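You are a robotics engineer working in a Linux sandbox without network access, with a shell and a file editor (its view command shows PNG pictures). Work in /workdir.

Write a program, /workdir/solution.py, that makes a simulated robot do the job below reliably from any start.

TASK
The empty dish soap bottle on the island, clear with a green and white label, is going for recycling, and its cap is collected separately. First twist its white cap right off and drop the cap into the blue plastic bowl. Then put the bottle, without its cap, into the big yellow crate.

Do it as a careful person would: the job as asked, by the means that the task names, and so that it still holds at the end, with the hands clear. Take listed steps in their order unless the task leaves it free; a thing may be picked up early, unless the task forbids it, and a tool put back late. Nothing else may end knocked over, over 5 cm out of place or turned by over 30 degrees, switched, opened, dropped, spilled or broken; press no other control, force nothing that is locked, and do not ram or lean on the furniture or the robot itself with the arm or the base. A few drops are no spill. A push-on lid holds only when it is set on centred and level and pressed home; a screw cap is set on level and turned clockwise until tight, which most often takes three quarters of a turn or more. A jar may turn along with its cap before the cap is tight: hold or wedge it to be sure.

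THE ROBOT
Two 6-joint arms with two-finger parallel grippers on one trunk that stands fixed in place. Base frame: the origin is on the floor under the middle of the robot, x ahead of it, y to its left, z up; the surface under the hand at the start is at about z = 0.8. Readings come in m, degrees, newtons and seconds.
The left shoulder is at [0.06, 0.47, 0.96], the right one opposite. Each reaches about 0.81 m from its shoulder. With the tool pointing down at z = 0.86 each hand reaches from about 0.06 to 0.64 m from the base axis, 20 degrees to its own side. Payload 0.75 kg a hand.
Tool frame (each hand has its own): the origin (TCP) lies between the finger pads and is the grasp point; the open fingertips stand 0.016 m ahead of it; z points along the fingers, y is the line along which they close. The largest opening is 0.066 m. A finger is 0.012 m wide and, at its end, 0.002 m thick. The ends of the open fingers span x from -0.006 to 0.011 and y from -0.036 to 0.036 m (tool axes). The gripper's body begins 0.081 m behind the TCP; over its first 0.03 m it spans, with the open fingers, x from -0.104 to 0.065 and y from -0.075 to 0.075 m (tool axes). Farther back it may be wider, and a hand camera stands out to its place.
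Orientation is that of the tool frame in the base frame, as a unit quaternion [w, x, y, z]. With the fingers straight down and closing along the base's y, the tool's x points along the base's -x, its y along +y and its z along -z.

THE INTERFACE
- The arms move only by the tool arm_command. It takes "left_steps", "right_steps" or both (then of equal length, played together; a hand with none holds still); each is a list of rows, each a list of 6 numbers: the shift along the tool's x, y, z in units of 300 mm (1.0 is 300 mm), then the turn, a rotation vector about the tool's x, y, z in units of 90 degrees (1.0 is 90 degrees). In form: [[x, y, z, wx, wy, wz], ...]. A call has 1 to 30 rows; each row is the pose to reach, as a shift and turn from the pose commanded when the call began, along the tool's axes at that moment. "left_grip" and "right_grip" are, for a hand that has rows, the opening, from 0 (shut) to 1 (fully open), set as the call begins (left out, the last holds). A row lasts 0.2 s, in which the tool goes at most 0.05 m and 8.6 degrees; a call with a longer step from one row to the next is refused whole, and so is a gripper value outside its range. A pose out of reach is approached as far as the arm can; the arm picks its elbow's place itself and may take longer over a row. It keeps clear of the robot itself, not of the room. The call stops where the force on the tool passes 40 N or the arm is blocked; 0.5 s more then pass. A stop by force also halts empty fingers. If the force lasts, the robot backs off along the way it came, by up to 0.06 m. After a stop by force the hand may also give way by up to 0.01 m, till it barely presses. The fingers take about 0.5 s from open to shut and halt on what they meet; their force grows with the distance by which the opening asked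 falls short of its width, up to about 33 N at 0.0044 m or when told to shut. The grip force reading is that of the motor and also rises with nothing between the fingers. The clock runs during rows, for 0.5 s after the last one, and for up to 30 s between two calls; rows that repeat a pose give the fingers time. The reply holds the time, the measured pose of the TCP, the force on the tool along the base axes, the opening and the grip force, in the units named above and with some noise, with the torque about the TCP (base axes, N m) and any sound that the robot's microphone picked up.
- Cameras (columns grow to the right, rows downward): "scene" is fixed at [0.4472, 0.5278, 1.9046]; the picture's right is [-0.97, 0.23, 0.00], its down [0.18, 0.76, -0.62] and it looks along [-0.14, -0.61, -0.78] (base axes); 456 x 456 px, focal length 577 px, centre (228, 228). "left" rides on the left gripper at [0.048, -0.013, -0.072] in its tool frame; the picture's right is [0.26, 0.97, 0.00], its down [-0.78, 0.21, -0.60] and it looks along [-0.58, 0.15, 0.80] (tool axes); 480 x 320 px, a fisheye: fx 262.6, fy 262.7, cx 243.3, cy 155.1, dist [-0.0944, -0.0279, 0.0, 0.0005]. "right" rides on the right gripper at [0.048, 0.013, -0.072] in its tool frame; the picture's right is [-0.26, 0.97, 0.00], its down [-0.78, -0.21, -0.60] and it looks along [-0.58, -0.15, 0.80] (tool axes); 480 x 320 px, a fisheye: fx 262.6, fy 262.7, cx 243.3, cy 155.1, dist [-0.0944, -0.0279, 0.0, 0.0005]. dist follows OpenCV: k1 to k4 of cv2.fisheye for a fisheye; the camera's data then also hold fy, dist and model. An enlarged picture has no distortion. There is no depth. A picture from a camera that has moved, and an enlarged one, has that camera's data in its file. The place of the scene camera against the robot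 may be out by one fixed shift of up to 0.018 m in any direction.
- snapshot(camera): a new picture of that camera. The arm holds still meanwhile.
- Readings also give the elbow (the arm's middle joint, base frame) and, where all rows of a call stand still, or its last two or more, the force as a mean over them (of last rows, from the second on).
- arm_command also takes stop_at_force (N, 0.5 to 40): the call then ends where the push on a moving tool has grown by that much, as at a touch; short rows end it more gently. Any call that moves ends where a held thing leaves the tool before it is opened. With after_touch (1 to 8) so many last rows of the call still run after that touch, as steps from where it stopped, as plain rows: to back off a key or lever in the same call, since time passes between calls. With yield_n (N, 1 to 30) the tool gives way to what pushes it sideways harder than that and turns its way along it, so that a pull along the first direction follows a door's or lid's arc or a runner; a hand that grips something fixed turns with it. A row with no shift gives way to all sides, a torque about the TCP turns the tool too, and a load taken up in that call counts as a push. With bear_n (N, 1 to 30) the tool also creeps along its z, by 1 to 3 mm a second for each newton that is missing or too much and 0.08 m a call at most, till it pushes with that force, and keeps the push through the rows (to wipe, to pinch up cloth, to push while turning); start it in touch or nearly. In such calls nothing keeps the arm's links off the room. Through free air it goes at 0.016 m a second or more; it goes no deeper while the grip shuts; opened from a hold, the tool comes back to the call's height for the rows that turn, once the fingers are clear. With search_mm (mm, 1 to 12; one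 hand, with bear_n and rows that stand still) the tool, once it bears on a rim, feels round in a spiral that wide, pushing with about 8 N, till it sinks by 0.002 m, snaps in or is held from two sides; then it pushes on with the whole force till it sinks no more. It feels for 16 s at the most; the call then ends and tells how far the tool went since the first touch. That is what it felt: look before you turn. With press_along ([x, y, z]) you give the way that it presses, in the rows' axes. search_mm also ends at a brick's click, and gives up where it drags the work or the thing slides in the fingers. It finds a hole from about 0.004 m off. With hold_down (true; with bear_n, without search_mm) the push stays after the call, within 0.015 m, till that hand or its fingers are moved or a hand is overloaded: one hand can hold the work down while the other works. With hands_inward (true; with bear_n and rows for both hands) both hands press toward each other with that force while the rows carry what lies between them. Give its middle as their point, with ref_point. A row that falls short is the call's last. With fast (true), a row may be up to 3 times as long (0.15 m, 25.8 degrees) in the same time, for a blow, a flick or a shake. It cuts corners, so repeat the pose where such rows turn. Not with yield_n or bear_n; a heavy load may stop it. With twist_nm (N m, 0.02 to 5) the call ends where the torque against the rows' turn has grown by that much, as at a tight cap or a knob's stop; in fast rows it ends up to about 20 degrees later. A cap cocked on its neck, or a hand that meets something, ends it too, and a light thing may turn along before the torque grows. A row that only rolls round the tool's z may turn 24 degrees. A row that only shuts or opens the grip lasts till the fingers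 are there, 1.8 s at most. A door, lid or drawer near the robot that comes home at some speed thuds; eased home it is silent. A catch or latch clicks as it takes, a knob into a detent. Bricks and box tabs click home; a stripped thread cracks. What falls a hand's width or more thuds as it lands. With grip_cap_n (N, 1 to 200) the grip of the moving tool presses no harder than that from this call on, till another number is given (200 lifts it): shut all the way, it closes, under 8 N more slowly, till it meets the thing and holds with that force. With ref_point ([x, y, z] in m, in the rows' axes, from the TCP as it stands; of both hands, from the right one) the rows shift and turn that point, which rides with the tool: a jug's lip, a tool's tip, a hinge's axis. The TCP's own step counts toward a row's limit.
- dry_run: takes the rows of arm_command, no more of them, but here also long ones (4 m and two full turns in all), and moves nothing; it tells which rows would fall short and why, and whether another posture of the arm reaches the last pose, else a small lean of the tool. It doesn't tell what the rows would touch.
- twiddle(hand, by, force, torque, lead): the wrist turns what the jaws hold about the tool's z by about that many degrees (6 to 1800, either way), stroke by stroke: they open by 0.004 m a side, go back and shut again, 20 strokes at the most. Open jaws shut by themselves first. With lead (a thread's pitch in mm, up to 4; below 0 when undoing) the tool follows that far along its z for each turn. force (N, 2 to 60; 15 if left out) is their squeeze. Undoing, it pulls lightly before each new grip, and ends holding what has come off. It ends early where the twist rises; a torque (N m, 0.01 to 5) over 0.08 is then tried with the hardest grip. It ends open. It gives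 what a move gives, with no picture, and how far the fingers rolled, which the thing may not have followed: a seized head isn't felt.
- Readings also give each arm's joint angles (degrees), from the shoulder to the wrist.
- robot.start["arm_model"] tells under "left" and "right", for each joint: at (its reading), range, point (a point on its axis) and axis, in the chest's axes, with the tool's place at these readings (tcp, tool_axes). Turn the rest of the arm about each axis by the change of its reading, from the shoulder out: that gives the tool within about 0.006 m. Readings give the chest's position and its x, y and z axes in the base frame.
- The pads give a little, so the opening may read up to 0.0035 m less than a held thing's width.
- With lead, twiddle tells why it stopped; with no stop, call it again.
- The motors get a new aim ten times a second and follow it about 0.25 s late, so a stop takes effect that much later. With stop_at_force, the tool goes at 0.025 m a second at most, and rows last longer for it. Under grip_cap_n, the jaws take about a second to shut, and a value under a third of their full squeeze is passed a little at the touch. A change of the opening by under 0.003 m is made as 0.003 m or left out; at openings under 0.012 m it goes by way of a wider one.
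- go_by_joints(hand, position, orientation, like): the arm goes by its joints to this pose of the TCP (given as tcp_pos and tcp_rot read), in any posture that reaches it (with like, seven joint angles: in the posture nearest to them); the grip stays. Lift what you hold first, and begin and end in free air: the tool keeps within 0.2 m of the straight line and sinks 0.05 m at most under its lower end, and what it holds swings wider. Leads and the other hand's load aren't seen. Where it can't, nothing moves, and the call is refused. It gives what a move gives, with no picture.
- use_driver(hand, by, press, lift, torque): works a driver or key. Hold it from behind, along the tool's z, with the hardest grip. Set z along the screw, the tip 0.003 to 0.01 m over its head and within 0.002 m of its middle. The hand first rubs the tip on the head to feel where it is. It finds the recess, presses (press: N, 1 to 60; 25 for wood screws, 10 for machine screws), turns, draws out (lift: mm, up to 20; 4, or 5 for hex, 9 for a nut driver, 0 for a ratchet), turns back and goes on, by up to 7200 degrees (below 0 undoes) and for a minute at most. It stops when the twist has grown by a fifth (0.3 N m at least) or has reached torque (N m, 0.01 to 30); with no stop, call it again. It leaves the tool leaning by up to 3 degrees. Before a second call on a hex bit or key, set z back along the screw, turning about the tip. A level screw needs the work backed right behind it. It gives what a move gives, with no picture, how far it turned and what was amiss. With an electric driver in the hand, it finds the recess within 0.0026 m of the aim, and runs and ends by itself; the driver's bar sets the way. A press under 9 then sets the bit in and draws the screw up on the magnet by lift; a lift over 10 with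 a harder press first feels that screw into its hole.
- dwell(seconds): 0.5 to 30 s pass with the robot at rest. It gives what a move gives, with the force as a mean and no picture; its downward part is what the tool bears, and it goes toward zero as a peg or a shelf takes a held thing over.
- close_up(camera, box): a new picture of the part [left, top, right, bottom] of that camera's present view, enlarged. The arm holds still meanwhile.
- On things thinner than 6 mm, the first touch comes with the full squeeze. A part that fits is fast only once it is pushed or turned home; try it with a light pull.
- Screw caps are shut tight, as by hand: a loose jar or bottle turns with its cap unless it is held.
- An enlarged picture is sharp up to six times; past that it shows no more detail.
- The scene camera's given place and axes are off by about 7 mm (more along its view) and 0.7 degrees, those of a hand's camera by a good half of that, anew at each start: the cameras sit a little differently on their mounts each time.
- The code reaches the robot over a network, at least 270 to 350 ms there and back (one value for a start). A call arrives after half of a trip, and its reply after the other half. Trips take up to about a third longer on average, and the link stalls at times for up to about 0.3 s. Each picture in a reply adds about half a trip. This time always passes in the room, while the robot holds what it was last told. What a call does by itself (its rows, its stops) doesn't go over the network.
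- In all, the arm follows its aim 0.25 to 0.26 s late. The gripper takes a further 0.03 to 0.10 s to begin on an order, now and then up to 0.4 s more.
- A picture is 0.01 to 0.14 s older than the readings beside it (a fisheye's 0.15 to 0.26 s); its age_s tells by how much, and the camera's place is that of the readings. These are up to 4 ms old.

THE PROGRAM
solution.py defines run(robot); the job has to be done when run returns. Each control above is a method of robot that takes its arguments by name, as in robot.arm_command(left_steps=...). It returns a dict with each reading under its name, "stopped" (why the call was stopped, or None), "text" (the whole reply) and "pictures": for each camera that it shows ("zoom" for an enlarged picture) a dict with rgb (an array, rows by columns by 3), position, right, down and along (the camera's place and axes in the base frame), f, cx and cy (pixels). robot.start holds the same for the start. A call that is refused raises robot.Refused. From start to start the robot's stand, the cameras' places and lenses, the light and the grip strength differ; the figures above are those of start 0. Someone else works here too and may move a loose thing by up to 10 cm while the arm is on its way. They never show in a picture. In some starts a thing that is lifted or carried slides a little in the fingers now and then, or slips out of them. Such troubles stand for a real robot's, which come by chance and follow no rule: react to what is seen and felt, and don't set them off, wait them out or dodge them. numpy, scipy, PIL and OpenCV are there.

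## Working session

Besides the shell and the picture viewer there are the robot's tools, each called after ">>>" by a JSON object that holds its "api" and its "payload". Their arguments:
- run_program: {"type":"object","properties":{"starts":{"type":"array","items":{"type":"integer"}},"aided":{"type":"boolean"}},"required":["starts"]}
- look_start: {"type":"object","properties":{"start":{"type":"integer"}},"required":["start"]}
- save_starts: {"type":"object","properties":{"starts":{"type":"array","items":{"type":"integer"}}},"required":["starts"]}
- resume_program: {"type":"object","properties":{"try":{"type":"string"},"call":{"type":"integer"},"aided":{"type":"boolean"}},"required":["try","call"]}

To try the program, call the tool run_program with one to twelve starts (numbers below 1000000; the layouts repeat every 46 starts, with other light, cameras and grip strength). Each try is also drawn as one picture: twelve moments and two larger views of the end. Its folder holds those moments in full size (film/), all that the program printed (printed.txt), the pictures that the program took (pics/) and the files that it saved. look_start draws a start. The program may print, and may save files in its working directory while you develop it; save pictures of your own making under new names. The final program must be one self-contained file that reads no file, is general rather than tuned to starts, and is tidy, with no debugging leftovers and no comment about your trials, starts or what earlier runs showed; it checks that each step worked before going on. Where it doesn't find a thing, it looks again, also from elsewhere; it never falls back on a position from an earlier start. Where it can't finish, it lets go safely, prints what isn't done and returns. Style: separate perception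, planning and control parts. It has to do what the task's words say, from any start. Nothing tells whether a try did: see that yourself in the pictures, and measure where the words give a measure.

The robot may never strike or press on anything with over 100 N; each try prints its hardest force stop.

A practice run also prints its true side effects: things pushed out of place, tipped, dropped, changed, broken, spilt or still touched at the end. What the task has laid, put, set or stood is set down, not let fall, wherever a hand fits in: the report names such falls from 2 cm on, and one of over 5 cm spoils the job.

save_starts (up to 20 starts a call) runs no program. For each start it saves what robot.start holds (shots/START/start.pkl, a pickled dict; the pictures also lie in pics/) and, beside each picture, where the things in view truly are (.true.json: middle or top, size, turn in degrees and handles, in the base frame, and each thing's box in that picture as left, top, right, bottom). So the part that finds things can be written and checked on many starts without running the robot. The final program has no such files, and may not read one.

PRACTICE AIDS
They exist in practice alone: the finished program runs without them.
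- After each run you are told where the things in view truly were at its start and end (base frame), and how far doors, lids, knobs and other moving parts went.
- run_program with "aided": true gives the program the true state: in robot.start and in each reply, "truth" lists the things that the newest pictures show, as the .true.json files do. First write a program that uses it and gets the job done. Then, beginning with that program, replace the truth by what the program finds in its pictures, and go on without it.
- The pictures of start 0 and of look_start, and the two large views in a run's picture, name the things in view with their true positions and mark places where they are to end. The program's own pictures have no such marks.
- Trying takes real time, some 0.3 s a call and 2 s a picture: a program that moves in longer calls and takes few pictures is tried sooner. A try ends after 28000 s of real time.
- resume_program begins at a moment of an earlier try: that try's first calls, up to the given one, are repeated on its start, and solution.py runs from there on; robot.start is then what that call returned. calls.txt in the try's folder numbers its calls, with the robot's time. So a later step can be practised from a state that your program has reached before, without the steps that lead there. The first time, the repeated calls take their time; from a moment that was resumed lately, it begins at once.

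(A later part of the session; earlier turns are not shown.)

```bash
cd /workdir && wc -l src/*.py && cat build.sh && cat src/a_head.py src/b_percept.py
```

```text
  112 src/a_head.py
  219 src/b2_find.py
  343 src/b_percept.py
  193 src/c_plan.py
  184 src/d_control.py
  324 src/e_job.py
 1375 total
#!/bin/bash
cd /workdir
cat src/a_head.py src/b_percept.py src/b2_find.py src/c_plan.py src/d_control.py src/e_job.py > solution.py
[ "$1" = final ] || cat dev/wrap.py >> solution.py
python3 -m py_compile solution.py && rm -rf __pycache__
"""Twist the cap off the dish soap bottle, drop it in the blue bowl and stand the bottle in the yellow crate.

The left hand holds the bottle from the side while the right hand unscrews the cap from above. The right hand
then takes the cap to the bowl and carries the bottle by its body into the crate. Every grasp is aimed with the
hand's own camera, because the arms' readings are less exact than the room that the fingers have.

Parts: geometry, perception, planning, control, and the job's steps. Lengths are in metres, angles in degrees.
"""
import itertools
from collections.abc import Callable
from contextlib import suppress
from dataclasses import dataclass, replace
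from functools import partial

import cv2
import numpy as np
from scipy import ndimage
from scipy.optimize import least_squares, minimize
from scipy.spatial.transform import Rotation

# The things' own measures. Heights on the bottle count from its foot.
TABLE_Z = 0.80
BODY_RADIUS, MIDDLE, BODY_TOP = 0.0295, 0.110, 0.160
BAND_BOTTOM, BAND_MIDDLE, BAND_TOP, LABEL_TOP = 0.043, 0.0574, 0.0717, 0.120
CAP_RADIUS, CAP_BOTTOM, CAP_TOP = 0.0161, 0.2005, 0.216
RING_INNER, RING_OUTER, RING_BOTTOM, RING_TOP = 0.0127, 0.0157, 0.195, 0.1971
BOWL_RADIUS, BOWL_HEIGHT = 0.080, 0.060
CRATE_SIZE, CRATE_HEIGHT, CRATE_FLOOR = (0.30, 0.40), 0.170, 0.012

UP = np.array([0.0, 0.0, 1.0])


# ------------------------------------------------------------------------------------------------ geometry

def unit(vectors):
    vectors = np.asarray(vectors, float)
    return vectors / (np.linalg.norm(vectors, axis=-1, keepdims=True) + 1e-12)


def across(vector, axis):
    """The part of a vector that is square to a unit axis."""
    return vector - axis * (vector @ axis)


def within(value, limits):
    return limits[0] < value < limits[1]


def rotation(vector):
    return Rotation.from_rotvec(vector, degrees=True).as_matrix()


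def rotation_vector(matrix):
    return Rotation.from_matrix(matrix).as_rotvec(degrees=True)


def angle_between(a, b):
    return float(np.degrees(np.arccos(np.clip(unit(a) @ unit(b), -1, 1))))


def swing(a, b):
    """The smallest rotation that takes direction a to direction b."""
    return rotation(unit(np.cross(a, b)) * angle_between(a, b))


def at_height(point, z):
    return np.array([point[0], point[1], z])


def level(heading):
    return np.array([np.cos(np.radians(heading)), np.sin(np.radians(heading)), 0.0])


def heading_of(vector):
    return float(np.degrees(np.arctan2(vector[1], vector[0])))


@dataclass
class Pose:
    """A tool's place and axes."""
    point: np.ndarray
    axes: np.ndarray

    def shifted(self, shift):
        return Pose(self.point + shift, self.axes)

    def backed(self, distance):
        return self.shifted(-distance * self.axes[:, 2])

    def rolled(self, angle):
        return Pose(self.point, self.axes @ rotation(angle * UP))

    def local(self, points):
        return (points - self.point) @ self.axes


@dataclass
class Sighting:
    """Where the bottle or its cap is: its foot, its axis, and how much of its outline bore that out."""
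    foot: np.ndarray
    axis: np.ndarray
    support: float = 0.0
    capped: bool = False

    @property
    def upright(self):
        return self.axis[2] > 0.7

    def at(self, height):
        return self.foot + height * self.axis


# ---------------------------------------------------------------------------------------------- perception

FAIR, GOOD, SURE = 0.45, 0.58, 0.70       # the share of an outline on edges: to follow a thing, to find it, to be sure
CAP_ON_TABLE, CAP_IN_BOWL = 0.02, 0.5     # the least contrast of the loose cap against either ground
DIRECTIONS = 12                           # edge directions that the coarse search tells apart
EDGE, GREEN_EDGE, BRIGHT_EDGE = range(3)  # any edge; green on its inner side; brighter on its inner side


class View:
    """A picture with its camera, and the colour and edge maps that are made from it.

    `enlarge`, where the camera offers it, gives a sharper view of a box in the picture.
    """

    def __init__(self, picture, enlarge=None):
        self.rgb, self.enlarge, self._responses = np.asarray(picture["rgb"]), enlarge, []
        self.size = np.array(self.rgb.shape[1::-1])
        self.eye = np.array(picture["position"], float)
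        left, _, right = np.linalg.svd(np.column_stack([picture[k] for k in ("right", "down", "along")]))
        self.axes = left @ right
        self.focal = np.array([picture["f"], picture.get("fy", picture["f"])], float)
        self.centre = np.array([picture["cx"], picture["cy"]], float)
        self.fisheye = np.array(picture["dist"], float) if picture.get("model") == "fisheye" else None
        self.log = np.log(cv2.GaussianBlur(self.rgb.astype(np.float32), (0, 0), 0.7) + 12)
        red, green, blue = np.moveaxis(self.log, 2, 0)
        self.green = green - np.maximum(red, blue) > 0.17
        self.blue = (blue - red > 0.42) & (blue > green - 0.03)
        self.yellow = (np.minimum(red, green) - blue > 0.45) & (red - green < 0.42) & (green - red < 0.15)
        self.dark = (self.log.max(axis=2) < np.log(85)) & (np.ptp(self.log, axis=2) < 0.22)

    def _bend(self, theta):
        return theta * np.polyval([*self.fisheye[::-1], 1.0], theta ** 2)

    def project(self, points):
        local = (np.asarray(points) - self.eye) @ self.axes
        if self.fisheye is None:
            return local[..., :2] / np.maximum(local[..., 2:], 1e-3) * self.focal + self.centre
        theta = np.arctan2(np.hypot(local[..., 0], local[..., 1]), local[..., 2])
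        radius = self._bend(np.minimum(theta, 1.2)) + 5 * np.maximum(theta - 1.2, 0)
        return unit(local[..., :2]) * radius[..., None] * self.focal + self.centre

    def rays(self, pixels):
        flat = (np.asarray(pixels, float) - self.centre) / self.focal
        if self.fisheye is None:
            return unit(np.concatenate([flat, np.ones_like(flat[..., :1])], axis=-1)) @ self.axes.T
        table = np.linspace(0, 1.2, 200)
        theta = np.interp(np.linalg.norm(flat, axis=-1), self._bend(table), table)[..., None]
        return np.concatenate([unit(flat) * np.sin(theta), np.cos(theta)], axis=-1) @ self.axes.T

    def on_level(self, pixel, z):
        """The point at height z that a pixel shows, or None."""
        ray = self.rays(pixel)
        reach = (z - self.eye[2]) / ray[2] if abs(ray[2]) > 0.05 else -1
        return self.eye + reach * ray if reach > 0 else None

    def holds(self, pixels):
        inside = np.all((pixels > 2) & (pixels < self.size - 2), axis=-1)
        if self.fisheye is not None:
            inside &= np.linalg.norm((pixels - self.centre) / self.focal, axis=-1) < 0.9
        return inside

    def scale(self, point):
        """Pixels to the metre at a point."""
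        return self.focal[0] / np.linalg.norm(point - self.eye)

    def hide(self, point, radius):
        """Counts what lies behind a ball as hidden, like what lies behind the dark fingers."""
        columns, rows = np.meshgrid(*(np.arange(n) + 0.5 for n in self.size))
        u, v = self.project(point)
        self.dark |= np.hypot(columns - u, rows - v) < radius * self.scale(point)

    def closer(self, point, radius):
        """The sharpest view to be had of what lies within a radius of a point."""
        if self.enlarge is None:
            return self
        half = min(radius * self.scale(point), self.size.min() / 2)
        middle = np.clip(self.project(point), half, self.size - half)
        return self.enlarge(np.r_[middle - half, middle + half].round().astype(int).tolist())

    @staticmethod
    def sample(image, pixels):
        where = [pixels[..., 1] - 0.5, pixels[..., 0] - 0.5]
        return ndimage.map_coordinates(np.asarray(image, np.float32), where, order=1, mode="nearest")

    def responses(self):
        """How well each pixel's neighbourhood suits an edge with each normal, 0 to 1."""
        if not self._responses:
            smooth = cv2.GaussianBlur(self.log, (0, 0), 0.8)
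            gx, gy = (cv2.Sobel(smooth, cv2.CV_32F, dx, 1 - dx, ksize=3) / 8 for dx in (1, 0))
            turns = np.arange(DIRECTIONS) * np.pi / DIRECTIONS
            slopes = [np.linalg.norm(gx * np.float32(np.cos(a)) + gy * np.float32(np.sin(a)), axis=2) for a in turns]
            for k, slope in enumerate(slopes):
                clean = np.maximum(slope - 2.0 * slopes[(k + DIRECTIONS // 2) % DIRECTIONS], 0)
                spread = cv2.dilate(clean / (clean + 0.025), np.ones((3, 3), np.uint8))
                self._responses.append(cv2.GaussianBlur(spread, (0, 0), 1.0))
        return self._responses


@dataclass
class Outline:
    """Points on a thing's visible edges, each with the edge's direction, a way to its inner side and its kind."""
    points: np.ndarray
    along: np.ndarray
    inward: np.ndarray
    kinds: np.ndarray

    @staticmethod
    def join(parts):
        return Outline(*(np.concatenate([getattr(p, k) for p in parts]) for k in ("points", "along", "inward", "kinds")))

    def seen_in(self, view):
        """The points' pixels and the edges' normals there, which point to the inner side."""
        pixels = view.project(self.points)
        tangents = unit(view.project(self.points + 1e-4 * self.along) - pixels)
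        normals = tangents[:, ::-1] * [1, -1]
        inner = np.sum((view.project(self.points + 1e-4 * self.inward) - pixels) * normals, axis=1)
        return pixels, normals * np.where(inner < 0, -1, 1)[:, None]


class RoundThing:
    """Draws the rims and sides of something round for an eye, whose height along the axis tells which rims show."""

    def __init__(self, sighting, eye, eye_height):
        self.sighting, self.axis, self.eye_height = sighting, sighting.axis, eye_height
        offset = across(eye - sighting.foot, self.axis)
        self.distance, self.near = np.linalg.norm(offset), unit(offset)
        self.side = np.cross(self.axis, self.near)

    def _radial(self, turns):
        return np.cos(turns)[:, None] * self.near + np.sin(turns)[:, None] * self.side

    def _limb(self, radius):
        return np.arccos(min(radius / max(self.distance, 1e-6), 0.95))

    def rim(self, height, radius, count, front, body, kind=EDGE):
        """The front or back arc of a rim. Body is +1 where the wall rises from the rim and -1 where it hangs."""
        limb = self._limb(radius)
        share = (np.arange(count) + 0.5) / count * 2 - 1
        radial = self._radial(0.92 * limb * share if front else np.pi + (np.pi - limb) * share)
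        inward = np.tile(body * self.axis, (count, 1)) if front else -radial
        return Outline(self.sighting.at(height) + radius * radial, np.cross(self.axis, radial), inward,
                       np.full(count, kind))

    def sides(self, bottom, top, radius, count, kind=EDGE):
        heights = np.tile(bottom + (top - bottom) * (np.arange(count) + 0.5) / count, 2)
        radial = self._radial(np.repeat([-1, 1], count) * self._limb(radius))
        return Outline(self.sighting.foot + heights[:, None] * self.axis + radius * radial,
                       np.tile(self.axis, (2 * count, 1)), -radial, np.full(2 * count, kind))


def band_outline(thing):
    """The label's green lower part."""
    return [thing.rim(BAND_BOTTOM, BODY_RADIUS, 10, True, +1, GREEN_EDGE),
            thing.rim(BAND_TOP, BODY_RADIUS, 14, True, -1, GREEN_EDGE),
            thing.sides(BAND_BOTTOM, BAND_TOP, BODY_RADIUS, 4, GREEN_EDGE)]


def label_outline(thing):
    """The label's white upper part."""
    parts = [thing.sides(BAND_TOP, LABEL_TOP, BODY_RADIUS, 10), thing.rim(LABEL_TOP, BODY_RADIUS, 16, True, -1)]
    if thing.eye_height > LABEL_TOP + 0.02:
        parts.append(thing.rim(LABEL_TOP, BODY_RADIUS, 16, False, -1))
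    return parts


def cap_outline(thing):
    if thing.eye_height > CAP_TOP:
        return [thing.rim(CAP_TOP, CAP_RADIUS, 30, False, -1, BRIGHT_EDGE),
                thing.rim(CAP_BOTTOM, CAP_RADIUS, 12, True, +1),
                thing.sides(CAP_BOTTOM, CAP_TOP, CAP_RADIUS, 3, BRIGHT_EDGE)]
    return [thing.rim(CAP_TOP, CAP_RADIUS, 14, True, -1),
            thing.rim(RING_BOTTOM, RING_OUTER, 16, False, +1),
            thing.sides(CAP_BOTTOM, CAP_TOP, CAP_RADIUS, 6)]


def ring_outline(thing):
    """The white ring that stays on the neck."""
    upper, lower = (RING_TOP, RING_BOTTOM) if thing.eye_height > RING_TOP else (RING_BOTTOM, RING_TOP)
    body = 1 if upper > lower else -1
    return [thing.rim(upper, RING_OUTER, 20, False, body), thing.rim(lower, RING_OUTER, 16, True, body),
            thing.rim(upper, RING_INNER, 12, True, -body), thing.rim(upper, RING_INNER, 12, False, body)]


def capped_bottle(thing):
    return band_outline(thing) + label_outline(thing) + cap_outline(thing)


def open_bottle(thing):
    return band_outline(thing) + label_outline(thing) + ring_outline(thing)


def upper_bottle(thing):
    """What a hand that takes the bottle from above keeps in view."""
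    return label_outline(thing) + ring_outline(thing)


def edges_near(view, pixels, normals, kinds, reach):
    """For each outline point, the offset along its normal to the likeliest edge, and that edge's strength."""
    offsets = np.arange(-reach - 1, reach + 1.01, 0.25)
    line = pixels[:, None] + normals[:, None] * offsets[:, None]
    tangents = (normals[:, ::-1] * [1, -1])[:, None]
    colour = np.stack([sum(view.sample(view.log[..., c], line + k * tangents) for k in (-1.2, 0, 1.2)) / 3
                       for c in range(3)], axis=-1)
    step, offsets = colour[:, 8:] - colour[:, :-8], offsets[4:-4]
    strength = np.linalg.norm(step, axis=2) / np.sqrt(3)
    greener = step[..., 1] - (step[..., 0] + step[..., 2]) / 2 > 0.01
    brighter = step.sum(axis=2) > 0
    strength *= np.where(kinds[:, None] == GREEN_EDGE, greener, np.where(kinds[:, None] == BRIGHT_EDGE, brighter, True))
    peaks = strength >= ndimage.maximum_filter1d(strength, 7, axis=1)
    peaks[:, [0, -1]] = False
    merit = peaks * strength / (strength + 0.06) * np.exp(-(offsets / reach) ** 2)
    best = merit.argmax(axis=1)
    rows = np.arange(len(best))
    return offsets[best], strength[rows, best] * peaks[rows, best]


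class Aligner:
    """Finds a round thing in a view by laying its outline over the picture's edges.

    The unknowns are the shift of a point on its axis (at the height `pivot`) and the lean of the axis. They are
    counted in units of how far the guess may be out: `spread` in metres and `lean` in degrees.
    """

    def __init__(self, view, shape, guess, pivot, spread, lean):
        self.view, self.shape, self.guess, self.pivot, self.spread, self.lean = view, shape, guess, pivot, spread, lean
        sight = unit(guess.at(pivot) - view.eye)
        sideways = unit(np.cross(guess.axis, sight))
        self.shifts = np.array([sideways, np.cross(sight, sideways), sight])
        self.leans = np.array([sideways, np.cross(guess.axis, sideways)])

    def sighting(self, x):
        axis = unit(self.guess.axis + np.radians(self.lean) * x[3:] @ self.leans)
        return Sighting(self.guess.at(self.pivot) + self.spread * x[:3] @ self.shifts - self.pivot * axis, axis)

    def outline(self, x):
        eye_height = (self.view.eye - self.guess.foot) @ self.guess.axis
        return Outline.join(self.shape(RoundThing(self.sighting(x), self.view.eye, eye_height)))

    def pixels(self, x):
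        return self.view.project(self.outline(x).points)

    def _trial_values(self, k):
        """Values of an unknown that lie close enough for one of them to match the picture's shape."""
        moved = self.pixels(np.eye(5)[k]) - self.pixels(np.zeros(5))
        change = np.percentile(np.linalg.norm(moved - moved.mean(axis=0), axis=1), 80)
        count = int(np.clip(np.round(1.8 * change / 4.0), 0, 3))
        return np.linspace(-1.8, 1.8, 2 * count + 3)[1:-1] * (count + 1) / (count + 0.5)

    def candidates(self, keep):
        """Slides the outline, at several distances and leans, over the picture and returns the best matches."""
        view = self.view
        sigma = self.spread * view.scale(self.guess.at(self.pivot))
        reach = int(np.clip(2.5 * sigma, 6, 110))
        grid = np.arange(-reach, reach + 1)
        far = 0.012 * (grid[:, None] ** 2 + grid ** 2) / sigma ** 2
        pad = 2 * reach + 1
        maps = [np.pad(m, pad, constant_values=0.15) for m in view.responses()]
        green = np.pad(cv2.blur(view.green.astype(np.float32), (3, 3)), pad, constant_values=0.3)
        found = []
        for rest in itertools.product(*(self._trial_values(k) for k in (2, 3, 4))):
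            x = np.array([0, 0, *rest])
            outline = self.outline(x)
            pixels, normals = outline.seen_in(view)
            which = np.round(np.arctan2(normals[:, 1], normals[:, 0]) / np.pi * DIRECTIONS).astype(int) % DIRECTIONS
            total = np.zeros((pad, pad), np.float32)
            for pixel, normal, k, kind in zip(pixels, normals, which, outline.kinds):
                u, v = np.clip(pixel, 2 - reach, view.size + reach - 3).astype(int) + pad - reach
                patch = maps[k][v:v + pad, u:u + pad]
                if kind == GREEN_EDGE:
                    u, v = np.array([u, v]) + np.round(2 * normal).astype(int)
                    patch = patch * (0.4 + green[v:v + pad, u:u + pad])
                total += patch
            total = total / len(pixels) - far - 0.006 * x @ x
            v, u = np.unravel_index(total.argmax(), total.shape)
            found.append((total[v, u], x, pixels + [u - reach, v - reach]))
        found.sort(key=lambda f: -f[0])
        return [least_squares(lambda y: np.r_[(self.pixels(y) - goal).ravel() / 4, y], x, max_nfev=8).x
                for _, x, goal in found[:keep]]

    def refine(self, x):
        """Pulls the outline onto the nearest edges; returns the unknowns and the share of it that lies on edges."""
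        for reach in (5, 3.5, 2.5, 2, 2):
            outline = self.outline(x)
            pixels, normals = outline.seen_in(self.view)
            offsets, strength = edges_near(self.view, pixels, normals, outline.kinds, reach)
            weights = self.view.holds(pixels) * strength / (strength + 0.05)
            slopes = np.stack([np.sum((self.pixels(x + 0.01 * e) - pixels) * normals, axis=1) / 0.01
                               for e in np.eye(5)], axis=1)
            change = np.zeros(5)
            for _ in range(6):
                firm = weights / (1 + ((slopes @ change - offsets) / (0.3 * reach)) ** 2)
                change = np.linalg.solve(slopes.T @ (slopes * firm[:, None]) + np.eye(5), slopes.T @ (firm * offsets) - x)
            x = x + change
        on_edge = (strength > 0.03) & (np.abs(slopes @ change - offsets) < 1.0) & self.view.holds(pixels)
        free = self.view.holds(pixels) & (self.view.sample(self.view.dark, pixels + 2 * normals) < 0.5)
        return x, np.sum(on_edge & free) / max(free.sum(), 0.6 * len(free))

    def best(self, keep=4):
        fits = [self.refine(x) for x in [np.zeros(5), *self.candidates(keep)]]
        x, support = max(fits, key=lambda fit: fit[1] - 0.008 * fit[0] @ fit[0])
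        return replace(self.sighting(x), support=float(support))


# A finger's edges as its hand's camera sees them: (start, end, samples) in tool axes, y from the inner face.
FINGER_EDGES = (((0.0144, 0.0138, -0.012), (0.0085, 0.0024, 0.016), 12),
                ((0.0075, 0.0002, 0.016), (-0.0001, 0.0002, 0.016), 3),
                ((-0.0011, 0.0001, 0.016), (-0.0189, 0.0049, -0.035), 16))


def finger_outline(tool, opening):
    parts = []
    for side, (start, end, count) in itertools.product((-1, 1), FINGER_EDGES):
        start, end, core = ((np.array(p) + [0, opening / 2, 0]) * [1, side, 1] for p in (start, end, (0.002, 0.006, -0.01)))
        points = start + (end - start) * np.linspace(0.12, 0.88, count)[:, None]
        parts.append(Outline(tool.point + points @ tool.axes.T, np.tile(tool.axes @ unit(end - start), (count, 1)),
                             (core - points) @ tool.axes.T, np.full(count, EDGE)))
    return Outline.join(parts)


def camera_offset(view, tool, opening, brightness):
    """How far a hand's camera sits from its given place, in tool axes, judged from the dark fingers' outline."""
    outline = finger_outline(tool, opening)
    _, normals = outline.seen_in(view)

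    def pixels(offset):
        return view.project(outline.points - (offset @ tool.axes.T)[..., None, :])

    span = np.arange(-0.012, 0.0121, 0.0012)
    trials = np.array(list(itertools.product(span, span, span[::2]))) @ (tool.axes.T @ view.axes).T
    soft = cv2.GaussianBlur(brightness, (0, 0), 1.5)
    tried = pixels(trials)
    offset = trials[np.mean(view.sample(soft, tried - 3 * normals) - view.sample(soft, tried + 3 * normals), axis=1).argmax()]
    for reach in (5, 2.5, 2):
        steps = np.arange(-reach - 1, reach + 1.01, 0.25)
        profile = view.sample(brightness, pixels(offset)[:, None] + normals[:, None] * steps[:, None])
        fall = profile[:, :-8] - profile[:, 8:]
        edge = pixels(offset) + normals * steps[4:-4][fall.argmax(axis=1), None]
        clear = fall.max(axis=1) > 0.1
        offset = least_squares(lambda o: np.r_[clear * np.sum((pixels(o) - edge) * normals, axis=1), o / 0.006],
                               offset, loss="soft_l1", f_scale=0.5, x_scale=0.001).x
    return offset, float(np.mean(clear & (np.abs(np.sum((pixels(offset) - edge) * normals, axis=1)) < 1)))
```

```bash
cd /workdir && cat src/b2_find.py src/c_plan.py
```

```text
def on_island(points):
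    """Whether points are on the part of the island that lies before the robot."""
    return (0.15 < points[..., 0]) & (points[..., 0] < 0.70) & (np.abs(points[..., 1]) < 0.75)


def patches(view, mask, least, z):
    """The patches of a mask that lie over the island, the largest first: each one's pixels and middle at height z."""
    closed = ndimage.binary_closing(mask, iterations=2).astype(np.uint8)
    count, labels, stats, _ = cv2.connectedComponentsWithStats(closed)
    for k in sorted((k for k in range(1, count) if stats[k, 4] >= least), key=lambda k: -stats[k, 4]):
        pixels = np.argwhere(labels == k)[:, ::-1] + 0.5
        middle = view.on_level(pixels.mean(axis=0), z)
        if middle is not None and on_island(middle):
            yield pixels, middle


def follow(view, guess, shape, pivot, spread=0.005, lean=1.5):
    """The thing as a view shows it near where it was expected, or None if it isn't there."""
    seen = Aligner(view, shape, guess, pivot, spread, lean).best()
    near = np.linalg.norm(seen.at(pivot) - guess.at(pivot)) < 4 * spread
    return seen if near and seen.support > FAIR else None


def likeliest(sightings):
    """The best supported of some sightings, or None if none is good. A sure one ends the search."""
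    good = []
    for seen in sightings:
        if seen and seen.support > GOOD and on_island(seen.at(MIDDLE)):
            good.append(seen)
            if seen.support > SURE:
                break
    return max(good, key=lambda seen: seen.support, default=None)


def green_bands(view, z):
    """The middles of the green patches that could be the label's band at height z, the likeliest first."""
    bands = []
    for pixels, middle in patches(view, view.green, 8, z):
        slant = np.hypot(*unit(middle - view.eye)[:2])
        expected = 2 * BODY_RADIUS * (BAND_TOP - BAND_BOTTOM) * slant * view.scale(middle) ** 2
        bands.append((abs(np.log(len(pixels) / expected)), middle))
    return [middle for misfit, middle in sorted(bands, key=lambda band: band[0]) if misfit < 2.2]


def standing_guesses(view):
    """Upright bottles that would explain the green patches in a view."""
    return [Sighting(at_height(band + 0.75 * BODY_RADIUS * unit(across(band - view.eye, UP)), TABLE_Z), UP)
            for band in green_bands(view, TABLE_Z + BAND_MIDDLE)[:3]]


def lying_guesses(view):
    """Lying bottles that would explain the green patches in a view, either way round, by the patches' shape."""
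    def greenness(band, heading):
        axis = level(heading)
        near = unit(across(view.eye - band, axis))
        turns = np.radians(np.linspace(-60, 60, 9))[:, None]
        skin = band + BODY_RADIUS * (np.cos(turns) * near + np.sin(turns) * np.cross(axis, near))
        pixels = view.project(skin + np.linspace(BAND_BOTTOM, BAND_TOP, 5)[:, None, None] * axis - BAND_MIDDLE * axis)
        return view.sample(view.green, pixels - pixels.mean(axis=(0, 1)) + view.project(band)).mean()

    guesses = []
    for band in green_bands(view, TABLE_Z + 1.7 * BODY_RADIUS)[:2]:
        axis = level(max(range(0, 180, 5), key=partial(greenness, band)))
        middle = band - 0.7 * BODY_RADIUS * unit(across(view.eye - band, axis))
        guesses += [rested(Sighting(middle - BAND_MIDDLE * way, way)) for way in (axis, -axis)]
    return guesses


def rested(bottle, sight=UP):
    """A sighting of the bottle, slid along the line of sight until it stands or lies on the table."""
    axis, z = (UP, TABLE_Z + MIDDLE) if bottle.upright else (unit(across(bottle.axis, UP)), TABLE_Z + BODY_RADIUS)
    middle = bottle.at(MIDDLE)
    return replace(bottle, foot=middle + sight * (z - middle[2]) / sight[2] - MIDDLE * axis, axis=axis)


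def find_bottle(view):
    """The bottle wherever a view shows it: standing or lying, with its cap or without."""
    def fit(guess):
        close = view.closer(guess.at(MIDDLE), 0.14)
        pivot, lean = (MIDDLE, 2.5) if guess.upright else (BAND_TOP, 8.0)
        fits = [replace(seen, capped=shape is capped_bottle) for shape in (capped_bottle, open_bottle)
                if (seen := follow(close, guess, shape, pivot, 0.014, lean))]
        return max(fits, key=lambda seen: seen.support, default=None)

    best = likeliest(map(fit, standing_guesses(view) + lying_guesses(view)))
    return best and rested(best, best.at(MIDDLE) - view.eye)


def refind_bottle(view, expected, shape, pivot):
    """The bottle in a hand camera's first view of it: where it is expected, else at any patch of its green."""
    guesses, lean = (standing_guesses, 4.0) if expected.upright else (lying_guesses, 8.0)
    return likeliest(follow(view, guess, shape, pivot, 0.02, lean) for guess in [expected, *guesses(view)[:2]])


def bottle_distance(bottle, points):
    heights = np.clip((points - bottle.foot) @ bottle.axis, 0, RING_TOP)
    radii = np.interp(heights, (BODY_TOP, RING_BOTTOM), (BODY_RADIUS, RING_OUTER))
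    return np.linalg.norm(points - bottle.foot - heights[..., None] * bottle.axis, axis=-1) - radii


def bowl_wall(offsets, height):
    """How far level offsets from the bowl's middle lie outside its wall at a height."""
    flare = np.interp(height / BOWL_HEIGHT, (0, 0.25, 0.5, 1), (0.44, 0.66, 0.81, 1))
    return np.linalg.norm(offsets, axis=-1) - BOWL_RADIUS * flare


def crate_wall(offsets, _height):
    """How far level offsets from the crate's middle lie outside its wall."""
    return np.max(np.abs(offsets) - np.array(CRATE_SIZE) / 2, axis=-1)


@dataclass
class Container:
    """An open, upright container: its wall and height, the middle of its base, and its turn."""
    wall: Callable
    height: float
    foot: np.ndarray
    turn: float = 0.0

    def outside(self, points, height):
        """How far points lie outside the wall, taken at a height."""
        return self.wall((points[..., :2] - self.foot[:2]) @ rotation(self.turn * UP)[:2, :2], height)

    def contains(self, point):
        return self.outside(point, self.height) < 0

    def distance(self, points):
        heights = points[..., 2] - self.foot[2]
        return np.maximum(self.outside(points, heights), heights - self.height)


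def fit_container(view, mask, first, width):
    """Shifts and turns a container until its silhouette covers one colour, which dark things may hide.

    Returns how much of the colour it explains, the share of it that shows the colour, and the container.
    """
    scale = view.scale(first.foot + 0.6 * first.height * UP)
    middle = view.project(first.foot + 0.6 * first.height * UP)
    low, high = np.maximum(middle - 1.1 * width * scale, 0), np.minimum(middle + 1.1 * width * scale, view.size)
    pitch = max(np.sqrt(np.prod(high - low) / 5000), 1)
    grid = np.stack(np.meshgrid(*(np.arange(a + pitch / 2, b, pitch) for a, b in zip(low, high))), axis=-1)
    rays, coloured = view.rays(grid), view.sample(mask, grid)
    free = view.holds(grid) & (rays[..., 2] < -0.05) & ((view.sample(view.dark, grid) < 0.5) | (coloured > 0.5))
    rays, coloured = rays[free], coloured[free]
    heights = np.linspace(0, first.height, 6)[:, None]
    crossings = view.eye + ((TABLE_Z + heights - view.eye[2]) / rays[:, 2])[..., None] * rays

    def placed(x):
        return replace(first, foot=first.foot + np.r_[x[:2] * width, 0], turn=first.turn + 90 * x[2])

    def covered(x):
        return np.clip(0.5 - placed(x).outside(crossings, heights).min(axis=0) * scale / (2 * pitch), 0, 1)

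    options = dict(initial_simplex=np.vstack([np.zeros(3), 0.2 * np.eye(3)]), xatol=0.004, fatol=1)
    fit = minimize(lambda x: -covered(x) @ (coloured - 0.45), np.zeros(3), method="Nelder-Mead", options=options)
    container, inside = placed(fit.x), covered(fit.x)
    whole = (0.8 * width * view.scale(container.foot) / pitch) ** 2
    return -fit.fun / whole, inside @ coloured / max(inside.sum(), 0.4 * whole), container


def find_container(view, mask, wall, height, width, turns):
    fits = [fit_container(view, mask, Container(wall, height, at_height(middle, TABLE_Z), turn), width)
            for _, middle in itertools.islice(patches(view, mask, 60, TABLE_Z + 0.6 * height), 4) for turn in turns]
    _, support, container = max(fits, key=lambda fit: fit[0], default=(0, 0, None))
    return container if support > 0.6 else None


def find_bowl(view):
    return find_container(view, view.blue, bowl_wall, BOWL_HEIGHT, 2 * BOWL_RADIUS, turns=(0,))


def find_crate(view):
    return find_container(view, view.yellow, crate_wall, CRATE_HEIGHT, max(CRATE_SIZE), turns=(0, 60, 120))


def beside_bottle(view, points, bottle):
    """Whether the lines of sight to points pass well clear of the bottle."""
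    sight = (view.eye - points) / (view.eye[2] - points[..., 2:])
    return np.all([bottle_distance(bottle, points + rise * sight) > 0.02 for rise in np.arange(0, CAP_TOP, 0.015)], axis=0)


def cap_contrast(view, points):
    """How much warmer in tint than all round it a spot of the cap's size is, at each of these points.

    The spot has to look like a white thing as well: grey all over, light somewhere, and shaded somewhere.
    """
    def circles(radii, count):
        offsets = [radius * CAP_RADIUS * level(360 * k / count) for radius in radii for k in range(count)]
        return view.project(points[..., None, :] + offsets)

    spot, rim, ring = circles((0.25, 0.55), 6), circles((0.6, 0.9, 1.2), 8), circles((1.8,), 12)
    warmth = cv2.GaussianBlur(view.log[..., 0] - view.log[..., 2], (0, 0), 1.0)
    brightness, grey = view.log.mean(axis=2), np.ptp(view.log, axis=2) < 0.3
    hidden = (view.sample(view.dark & ~view.blue, ring) > 0.5) | ~view.holds(ring)
    ground = np.sort(np.where(hidden, -1, view.sample(warmth, ring)), axis=-1)[..., -2]
    lightest = view.sample(brightness * (grey & ~view.dark), rim).max(axis=-1)
    return (np.percentile(view.sample(warmth, spot), 25, axis=-1) - ground) * (
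        view.holds(spot).all(axis=-1) & (hidden.mean(axis=-1) < 0.3) & (view.sample(grey, spot).mean(axis=-1) > 0.8)
        & (lightest > np.median(view.sample(brightness, ring), axis=-1) - 0.03)
        & (np.ptp(view.sample(brightness, rim), axis=-1) > 0.12))


def find_loose_cap(view, near, reach, allowed=on_island, least=CAP_ON_TABLE):
    """The cap where it lies within reach of a point, at a place that is allowed, or None."""
    span = np.linspace(-reach, reach, int(np.clip(reach / 0.001, 40, 200)))
    points = np.stack(np.meshgrid(near[0] + span, near[1] + span, [TABLE_Z + 0.010]), axis=-1)[:, :, 0]
    contrast = cap_contrast(view, points) * allowed(points)
    if contrast.max() < least:
        return None
    labels, _ = ndimage.label(contrast > 0.5 * contrast.max())
    return Sighting(at_height(points[labels == labels.flat[contrast.argmax()]].mean(axis=0), TABLE_Z), UP)


def find_cap_in_bowl(view):
    bowl = find_bowl(view)
    return bowl and find_loose_cap(view.closer(bowl.foot, 0.12), bowl.foot, BOWL_RADIUS,
                                   lambda points: bowl.outside(points, BOWL_HEIGHT / 4) < 0, CAP_IN_BOWL)


# ------------------------------------------------------------------------------------------------ planning

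SHOULDERS = {"left": np.array([0.06, 0.47, 0.96]), "right": np.array([0.06, -0.47, 0.96])}
ARM_LENGTH, HAND_LENGTH = 0.606, 0.200    # from the shoulder to the wrist at full stretch; from there to the TCP
LEAST_SLACK, LEVEL_REACH = 0.015, 0.72    # beyond the level reach, the wrist of a level hand is stretched out
HOLD_GRIP, CAP_GRIP, CARRY_GRIP = 0.125, 0.218, 0.142   # the TCP's height on the bottle in each grasp
CLEAR_HEIGHT = TABLE_Z + CAP_TOP + 0.06   # the TCP passes over all the job's things at this height

# Balls that fill the open hand: x, y, z in tool axes, and radius.
HAND_BALLS = np.array([(0.002, y, 0.010, 0.007) for y in (-0.033, 0.033)]
                      + [(0.0, y, -0.035, 0.018) for y in (-0.043, 0.043)]
                      + [(x, y, -0.100, 0.022) for x in (-0.085, -0.04, 0.005, 0.045) for y in (-0.055, 0.0, 0.055)]
                      + [(0.0, 0.0, z, 0.045) for z in (-0.15, -0.20)])


def bearing(side, point):
    return heading_of(point - SHOULDERS[side])


def spread_of(side, point):
    """How far a point is from a shoulder, measured level."""
    return np.linalg.norm(across(point - SHOULDERS[side], UP))


def aimed(side, point, pitch, vertical=UP):
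    """A tool at a point, pitched down in its arm's own plane. `vertical` is the way up as its camera sees it."""
    normal = level(bearing(side, point) + 90)
    z = rotation((90 + pitch) * normal) @ unit(across(vertical, normal))
    y = unit(np.cross(vertical, z)) if pitch < 80 else normal
    return Pose(point, np.column_stack([np.cross(y, z), y, z]))


def standing_off(side, point, back, up, pitch):
    """A tool that stands above a point and nearer to its shoulder."""
    return aimed(side, point - back * level(bearing(side, point)) + up * UP, pitch)


def slack(side, pose):
    """How much farther the arm could stretch than a pose needs."""
    return ARM_LENGTH - np.linalg.norm(pose.backed(HAND_LENGTH).point - SHOULDERS[side])


def drawn_in(side, pose):
    """A pose, brought as much nearer to the shoulder as the arm needs to reach it."""
    wrist = pose.backed(HAND_LENGTH).point
    room = np.sqrt(max((ARM_LENGTH - LEAST_SLACK) ** 2 - (wrist[2] - SHOULDERS[side][2]) ** 2, 0))
    return pose.shifted(-max(spread_of(side, wrist) - room, 0) * level(bearing(side, wrist)))


def carried(side, pose, place, z):
    """A pose taken round the shoulder to a height over a place, so that what is held keeps its lean."""
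    swept = rotation((bearing(side, place) - bearing(side, pose.point)) * UP)
    return drawn_in(side, Pose(at_height(place, z), swept @ pose.axes))


def raised(side, pose):
    return carried(side, pose, pose.point, max(pose.point[2], CLEAR_HEIGHT))


def parked(side):
    return aimed(side, SHOULDERS[side] + [0.26, 0.0, 0.20], 80)


def vantages(side):
    """Poses from which a hand's camera sees its side of the island and the middle."""
    inward = -np.sign(SHOULDERS[side][1])
    return [aimed(side, SHOULDERS[side] + spread * level(inward * sweep) + 0.20 * UP, 90)
            for sweep, spread in ((0, 0.22), (35, 0.30), (60, 0.28), (50, 0.42))]


def route(side, start, end, step):
    """Poses from one to another, swung round the shoulder, so that the wrist stays in its arm's plane."""
    shoulder = SHOULDERS[side]
    sweep = (bearing(side, end.point) - bearing(side, start.point) + 180) % 360 - 180
    unswept = rotation(-sweep * UP)
    shift = unswept @ (end.point - shoulder) - (start.point - shoulder)
    turn = rotation_vector(start.axes.T @ unswept @ end.axes)
    arc = np.radians(abs(sweep)) * max(spread_of(side, start.point), spread_of(side, end.point))
    count = int(np.ceil(max(np.hypot(np.linalg.norm(shift), arc) / step, (np.linalg.norm(turn) + abs(sweep)) / 8, 1)))
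    poses = []
    for share in np.arange(1, count + 1) / count:
        swept = rotation(share * sweep * UP)
        poses.append(Pose(shoulder + swept @ (start.point - shoulder + share * shift),
                          swept @ start.axes @ rotation(share * turn)))
    return poses


def clearance(side, pose, obstacles):
    """How far the hand and the forearm keep from obstacles, each of which gives its distance from points."""
    forearm = pose.backed(HAND_LENGTH).point - np.outer((0.06, 0.12, 0.18), level(bearing(side, pose.point)))
    centres = np.vstack([pose.point + HAND_BALLS[:, :3] @ pose.axes.T, forearm])
    radii = np.r_[HAND_BALLS[:, 3], np.full(len(forearm), 0.035)]
    return min(np.min(distance(centres) - radii) for distance in obstacles)


def descent(side, pose):
    """The waypoints by which a hand comes from a clear height down to a pose."""
    near = drawn_in(side, pose.backed(0.10))
    return [raised(side, near), near, pose]


def roomiest(side, poses, obstacles, waypoints):
    """The first pose that the arm reaches with room to spare on its way there, else the least tight one, or None."""
    def room(pose):
        way = [p for start, end in itertools.pairwise(waypoints(pose)) for p in route(side, start, end, 0.03)]
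        return min(0.012, *(clearance(side, p, obstacles) for p in way))

    best = max((pose for pose in poses if slack(side, pose) > LEAST_SLACK), key=room, default=None)
    return best if best and room(best) > -0.01 else None


def riding(pose, thing):
    """Gives the pose that belongs to a later sighting of a thing as this pose belongs to this one."""
    def grasp(later):
        turn = swing(thing.axis, later.axis)
        return Pose(later.foot + turn @ (pose.point - thing.foot), turn @ pose.axes)
    return grasp


def moved_with(thing, before, after):
    """Where a held thing is when the tool has gone from one pose to another."""
    turn = after.axes @ before.axes.T
    return replace(thing, foot=after.point + turn @ (thing.foot - before.point), axis=turn @ thing.axis)


def holding_grasp(bottle):
    """The left hand is nearly level and holds with its fingertips, which keeps its body clear of the right hand."""
    return aimed("left", bottle.at(HOLD_GRIP), 7, bottle.axis).backed(0.004)


def cap_grasp(bottle):
    upright = aimed("right", bottle.at(CAP_GRIP), 90)
    return Pose(upright.point, swing(UP, bottle.axis) @ upright.axes)


def carrying_grasp(bottle):
    return aimed("right", bottle.at(CARRY_GRIP), 57, bottle.axis)


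def lying_grasps(bottle):
    """Ways for the right hand to take a lying bottle from above, the best first."""
    for pitch, height in itertools.product((90, 80, 70), (0.10, 0.08, 0.12, 0.06, 0.14)):
        _, natural, z = aimed("right", bottle.at(height), pitch).axes.T
        y = unit(np.cross(z, bottle.axis))
        y = y if y @ natural > 0 else -y
        yield Pose(bottle.at(height), np.column_stack([np.cross(y, z), y, z]))


def loose_cap_grasps(side, cap):
    """Ways to take the cap off the table with the fingertips, the best first."""
    middle = cap.at((CAP_TOP - CAP_BOTTOM) / 2)
    steep = [aimed(side, middle, 90).rolled(roll) for roll in (0, 45, -45, 90, -90, 135, -135)]
    return [pose.backed(0.009) for pose in steep + [aimed(side, middle, pitch) for pitch in (75, 60, 45)]]


def drop_poses(side, bowl):
    """Poses from which the cap falls into the bowl, the lowest and most central first."""
    return [standing_off(side, bowl.foot, back, up, pitch)
            for up in (0.085, 0.11, 0.14, 0.18) for back in (0.015, 0.04) for pitch in range(70, 24, -5)]


def lifted(side, pose):
    """The pose through which a hand comes to a low pose, and leaves it."""
    return drawn_in(side, pose.shifted(0.08 * UP))


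def over_bowl(side, bowl, up=0.23):
    """A pose from which a hand's camera sees into the bowl, as steep as the arm's reach allows."""
    poses = [standing_off(side, bowl.foot, 0.12, up, pitch) for pitch in (75, 70, 65, 60)]
    return next((pose for pose in poses if slack(side, pose) > LEAST_SLACK), drawn_in(side, poses[-1]))


def over_bottle(bottle):
    """A clear pose from which the right hand's camera sees the bottle."""
    back, pitch = (0.07, 75) if bottle.upright else (0.06, 90)
    return drawn_in("right", standing_off("right", at_height(bottle.at(MIDDLE), CLEAR_HEIGHT), back, 0.02, pitch))


def workroom(point):
    """How far within both hands' reach a bottle at a point is, for the left to hold it and the right to open it."""
    return min(LEVEL_REACH - spread_of("left", point), slack("right", cap_grasp(Sighting(point, UP))) - 0.005)


def work_place(bowl, crate):
    """The best place for opening the bottle, on the table between the bowl and the crate."""
    places = np.linspace(bowl.foot, crate.foot, 60)
    return max(places, key=lambda p: min(workroom(p), *(c.outside(p, c.height) - 0.06 for c in (bowl, crate))))


def hang(bottle, tool):
    """How far a held bottle reaches below the TCP."""
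    return tool.point[2] - min(bottle.foot[2], bottle.at(BODY_TOP)[2]) + BODY_RADIUS * np.hypot(*bottle.axis[:2])
```

```bash
cd /workdir && cat src/d_control.py
```

```text
# ------------------------------------------------------------------------------------------------- control

class Setback(Exception):
    """Something didn't work out: a move ended early, a thing wasn't where it had been, or a grasp didn't hold."""


class Link:
    """Calls the robot and keeps its latest readings."""

    def __init__(self, robot):
        self.robot, self.readings = robot, robot.start

    def call(self, name, **arguments):
        try:
            reply = getattr(self.robot, name)(**arguments)
        except self.robot.Refused as refusal:
            raise Setback(refusal) from refusal
        if "left_tcp_pos" in reply:
            self.readings = reply
        return reply


class SceneCamera:
    """The fixed camera."""

    def __init__(self, link):
        self.link = link

    def _enlarge(self, box):
        return View(self.link.call("close_up", camera="scene", box=box)["pictures"]["zoom"])

    def look(self):
        return View(self.link.call("snapshot", camera="scene")["pictures"]["scene"], self._enlarge)


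class Arm:
    """One arm with its gripper and its camera."""

    def __init__(self, link, side):
        self.link, self.side = link, side
        view = View(link.readings["pictures"][side])
        self.mount = Pose(self.pose.local(view.eye), self.pose.axes.T @ view.axes)
        self.finger_pictures = []
        self.camera_offset = np.zeros(3)
        self._calibrate(view, self.pose)

    def _reading(self, name):
        return self.link.readings[f"{self.side}_{name}"]

    @property
    def pose(self):
        w, x, y, z = self._reading("tcp_rot")
        return Pose(np.array(self._reading("tcp_pos"), float), Rotation.from_quat([x, y, z, w]).as_matrix())

    @property
    def opening(self):
        return self._reading("gripper_width")

    def _calibrate(self, view, tool):
        """Refines the camera's place on the hand from the first few pictures of the open fingers."""
        if self.opening > 0.065 and len(self.finger_pictures) < 4:
            self.finger_pictures.append(np.clip(view.log.max(axis=2), np.log(42), np.log(150)))
            offset, support = camera_offset(view, tool, self.opening, np.mean(self.finger_pictures, axis=0))
            if support > FAIR:
                self.camera_offset = offset

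    def look(self):
        view = View(self.link.call("snapshot", camera=self.side)["pictures"][self.side])
        axes = view.axes @ self.mount.axes.T
        self._calibrate(view, Pose(view.eye - axes @ self.mount.point, axes))
        view.eye = view.eye + axes @ self.camera_offset
        return view

    def _call(self, name, **arguments):
        if stopped := self.link.call(name, **arguments)["stopped"]:
            raise Setback(f"the {self.side} hand was stopped ({stopped})")

    def _command(self, rows, grip=None):
        """Plays rows of a shift in metres and a turn in degrees."""
        arguments = {f"{self.side}_steps": (np.array(rows, float) / np.repeat([0.3, 90.0], 3)).tolist()}
        if grip is not None:
            arguments[f"{self.side}_grip"] = float(grip)
        self._call("arm_command", **arguments)

    def _follow(self, waypoints, step):
        poses = [self.pose]
        for waypoint in waypoints:
            poses += route(self.side, poses[-1], waypoint, step)
        for first in range(0, len(poses) - 1, 30):
            start = poses[first]
            self._command([[*start.local(pose.point), *rotation_vector(start.axes.T @ pose.axes)]
                           for pose in poses[first + 1:first + 31]])

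    def _arrive(self, target, step):
        """Makes up for a large lag of the soft joints, and checks that the hand got there."""
        if np.linalg.norm(self.pose.point - target.point) > 0.022:
            self._follow([target], step)
        if np.linalg.norm(self.pose.point - target.point) > 0.035:
            raise Setback(f"the {self.side} hand fell short of its aim")

    def move(self, *waypoints, step=0.035):
        """Goes through the poses, by at most `step` a row."""
        self._follow(waypoints, step)
        self._arrive(waypoints[-1], step)

    def ease_to(self, target):
        """Comes to a pose in two stages; the second takes up what the joints' friction left of the first."""
        poses = route(self.side, self.pose, target, np.linalg.norm(target.point - self.pose.point) / 4.9 + 1e-4)
        self._follow([poses[len(poses) // 2]], 0.02)
        self.move(target, step=0.02)

    def swing_to(self, target):
        """Goes to a pose joint by joint, which takes the wrist through its stretched-out posture."""
        x, y, z, w = Rotation.from_matrix(target.axes).as_quat().tolist()
        posture = [*self._reading("joint angles")[:4], 0.0, 0.0, 0.0]
        self._call("go_by_joints", hand=self.side, position=target.point.tolist(), orientation=[w, x, y, z],
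                   like=posture)
        self._arrive(target, 0.02)

    def home_in(self, thing, track, grasp, standoffs, tolerance):
        """Comes to the grasp of a thing by the hand's camera, with a new look at each stand-off.

        `track(view, thing)` sights the thing anew, and `grasp(thing)` is the pose that takes it. The tolerance is
        along the tool's axes. Returns the last sighting.
        """
        def sighted():
            if self._reading("wrist_force")[2] > 20:
                raise Setback(f"the {self.side} hand met something on its way down")
            if seen := track(self.look(), thing):
                return seen
            raise Setback(f"the {self.side} hand lost sight of what it went for")

        for standoff in (*standoffs, 0.0):
            self.ease_to(grasp(thing).backed(standoff))
            thing = sighted()
        for allowance in (1.0, 1.0, 1.5, 2.0):
            if np.all(np.abs(self.pose.local(grasp(thing).point)) < allowance * np.array(tolerance)):
                return thing
            self.move(grasp(thing).backed(0.02), grasp(thing), step=0.012)
            thing = sighted()
        raise Setback(f"the {self.side} hand didn't come close enough to its grasp")

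    def lower_to(self, highest, lowest):
        """Lowers the hand in short steps between two heights, until it or what it holds stands on something."""
        self.ease_to(Pose(at_height(self.pose.point, highest), self.pose.axes))
        for _ in range(int((highest - lowest) / 0.004) + 4):
            height, push = self.pose.point[2], self._reading("wrist_force")[2]
            if height < lowest:
                return
            self._follow([self.pose.shifted(-0.006 * UP)], 0.003)
            if height - self.pose.point[2] < 0.003 and self._reading("wrist_force")[2] > np.clip(push, 6, 9) + 5:
                return

    def roll(self, angle, rise=0.0, pace=15.0):
        """Rolls the tool about its own axis while it draws back by `rise`."""
        count = int(np.ceil(abs(angle) / pace))
        self._command([[0, 0, -rise * k / count, 0, 0, angle * k / count] for k in range(1, count + 1)])

    def grip(self, opening):
        """Sets the fingers' opening, from 0 to 1."""
        self._command([[0] * 6], grip=opening)

    def take(self, widths, name):
        """Shuts the fingers and checks that they came to rest at a thing's width."""
        self.grip(0)
        self.check_hold(widths, name)

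    def check_hold(self, widths, name):
        if not within(self.opening, widths):
            raise Setback(f"the {self.side} hand doesn't have the {name}")

    def release(self):
        """Opens the fingers and backs out along them."""
        self.grip(1)
        if self.pose.point[2] < CLEAR_HEIGHT:
            self.move(drawn_in(self.side, self.pose.backed(0.08)), step=0.015)

    def park(self):
        """Rises clear of the things on the table and goes to the arm's own side."""
        if self._reading("joint angles")[5] < 10:
            self.swing_to(standing_off(self.side, self.pose.point, 0.10, 0.11, 55))
        self.move(raised(self.side, self.pose), parked(self.side))
```

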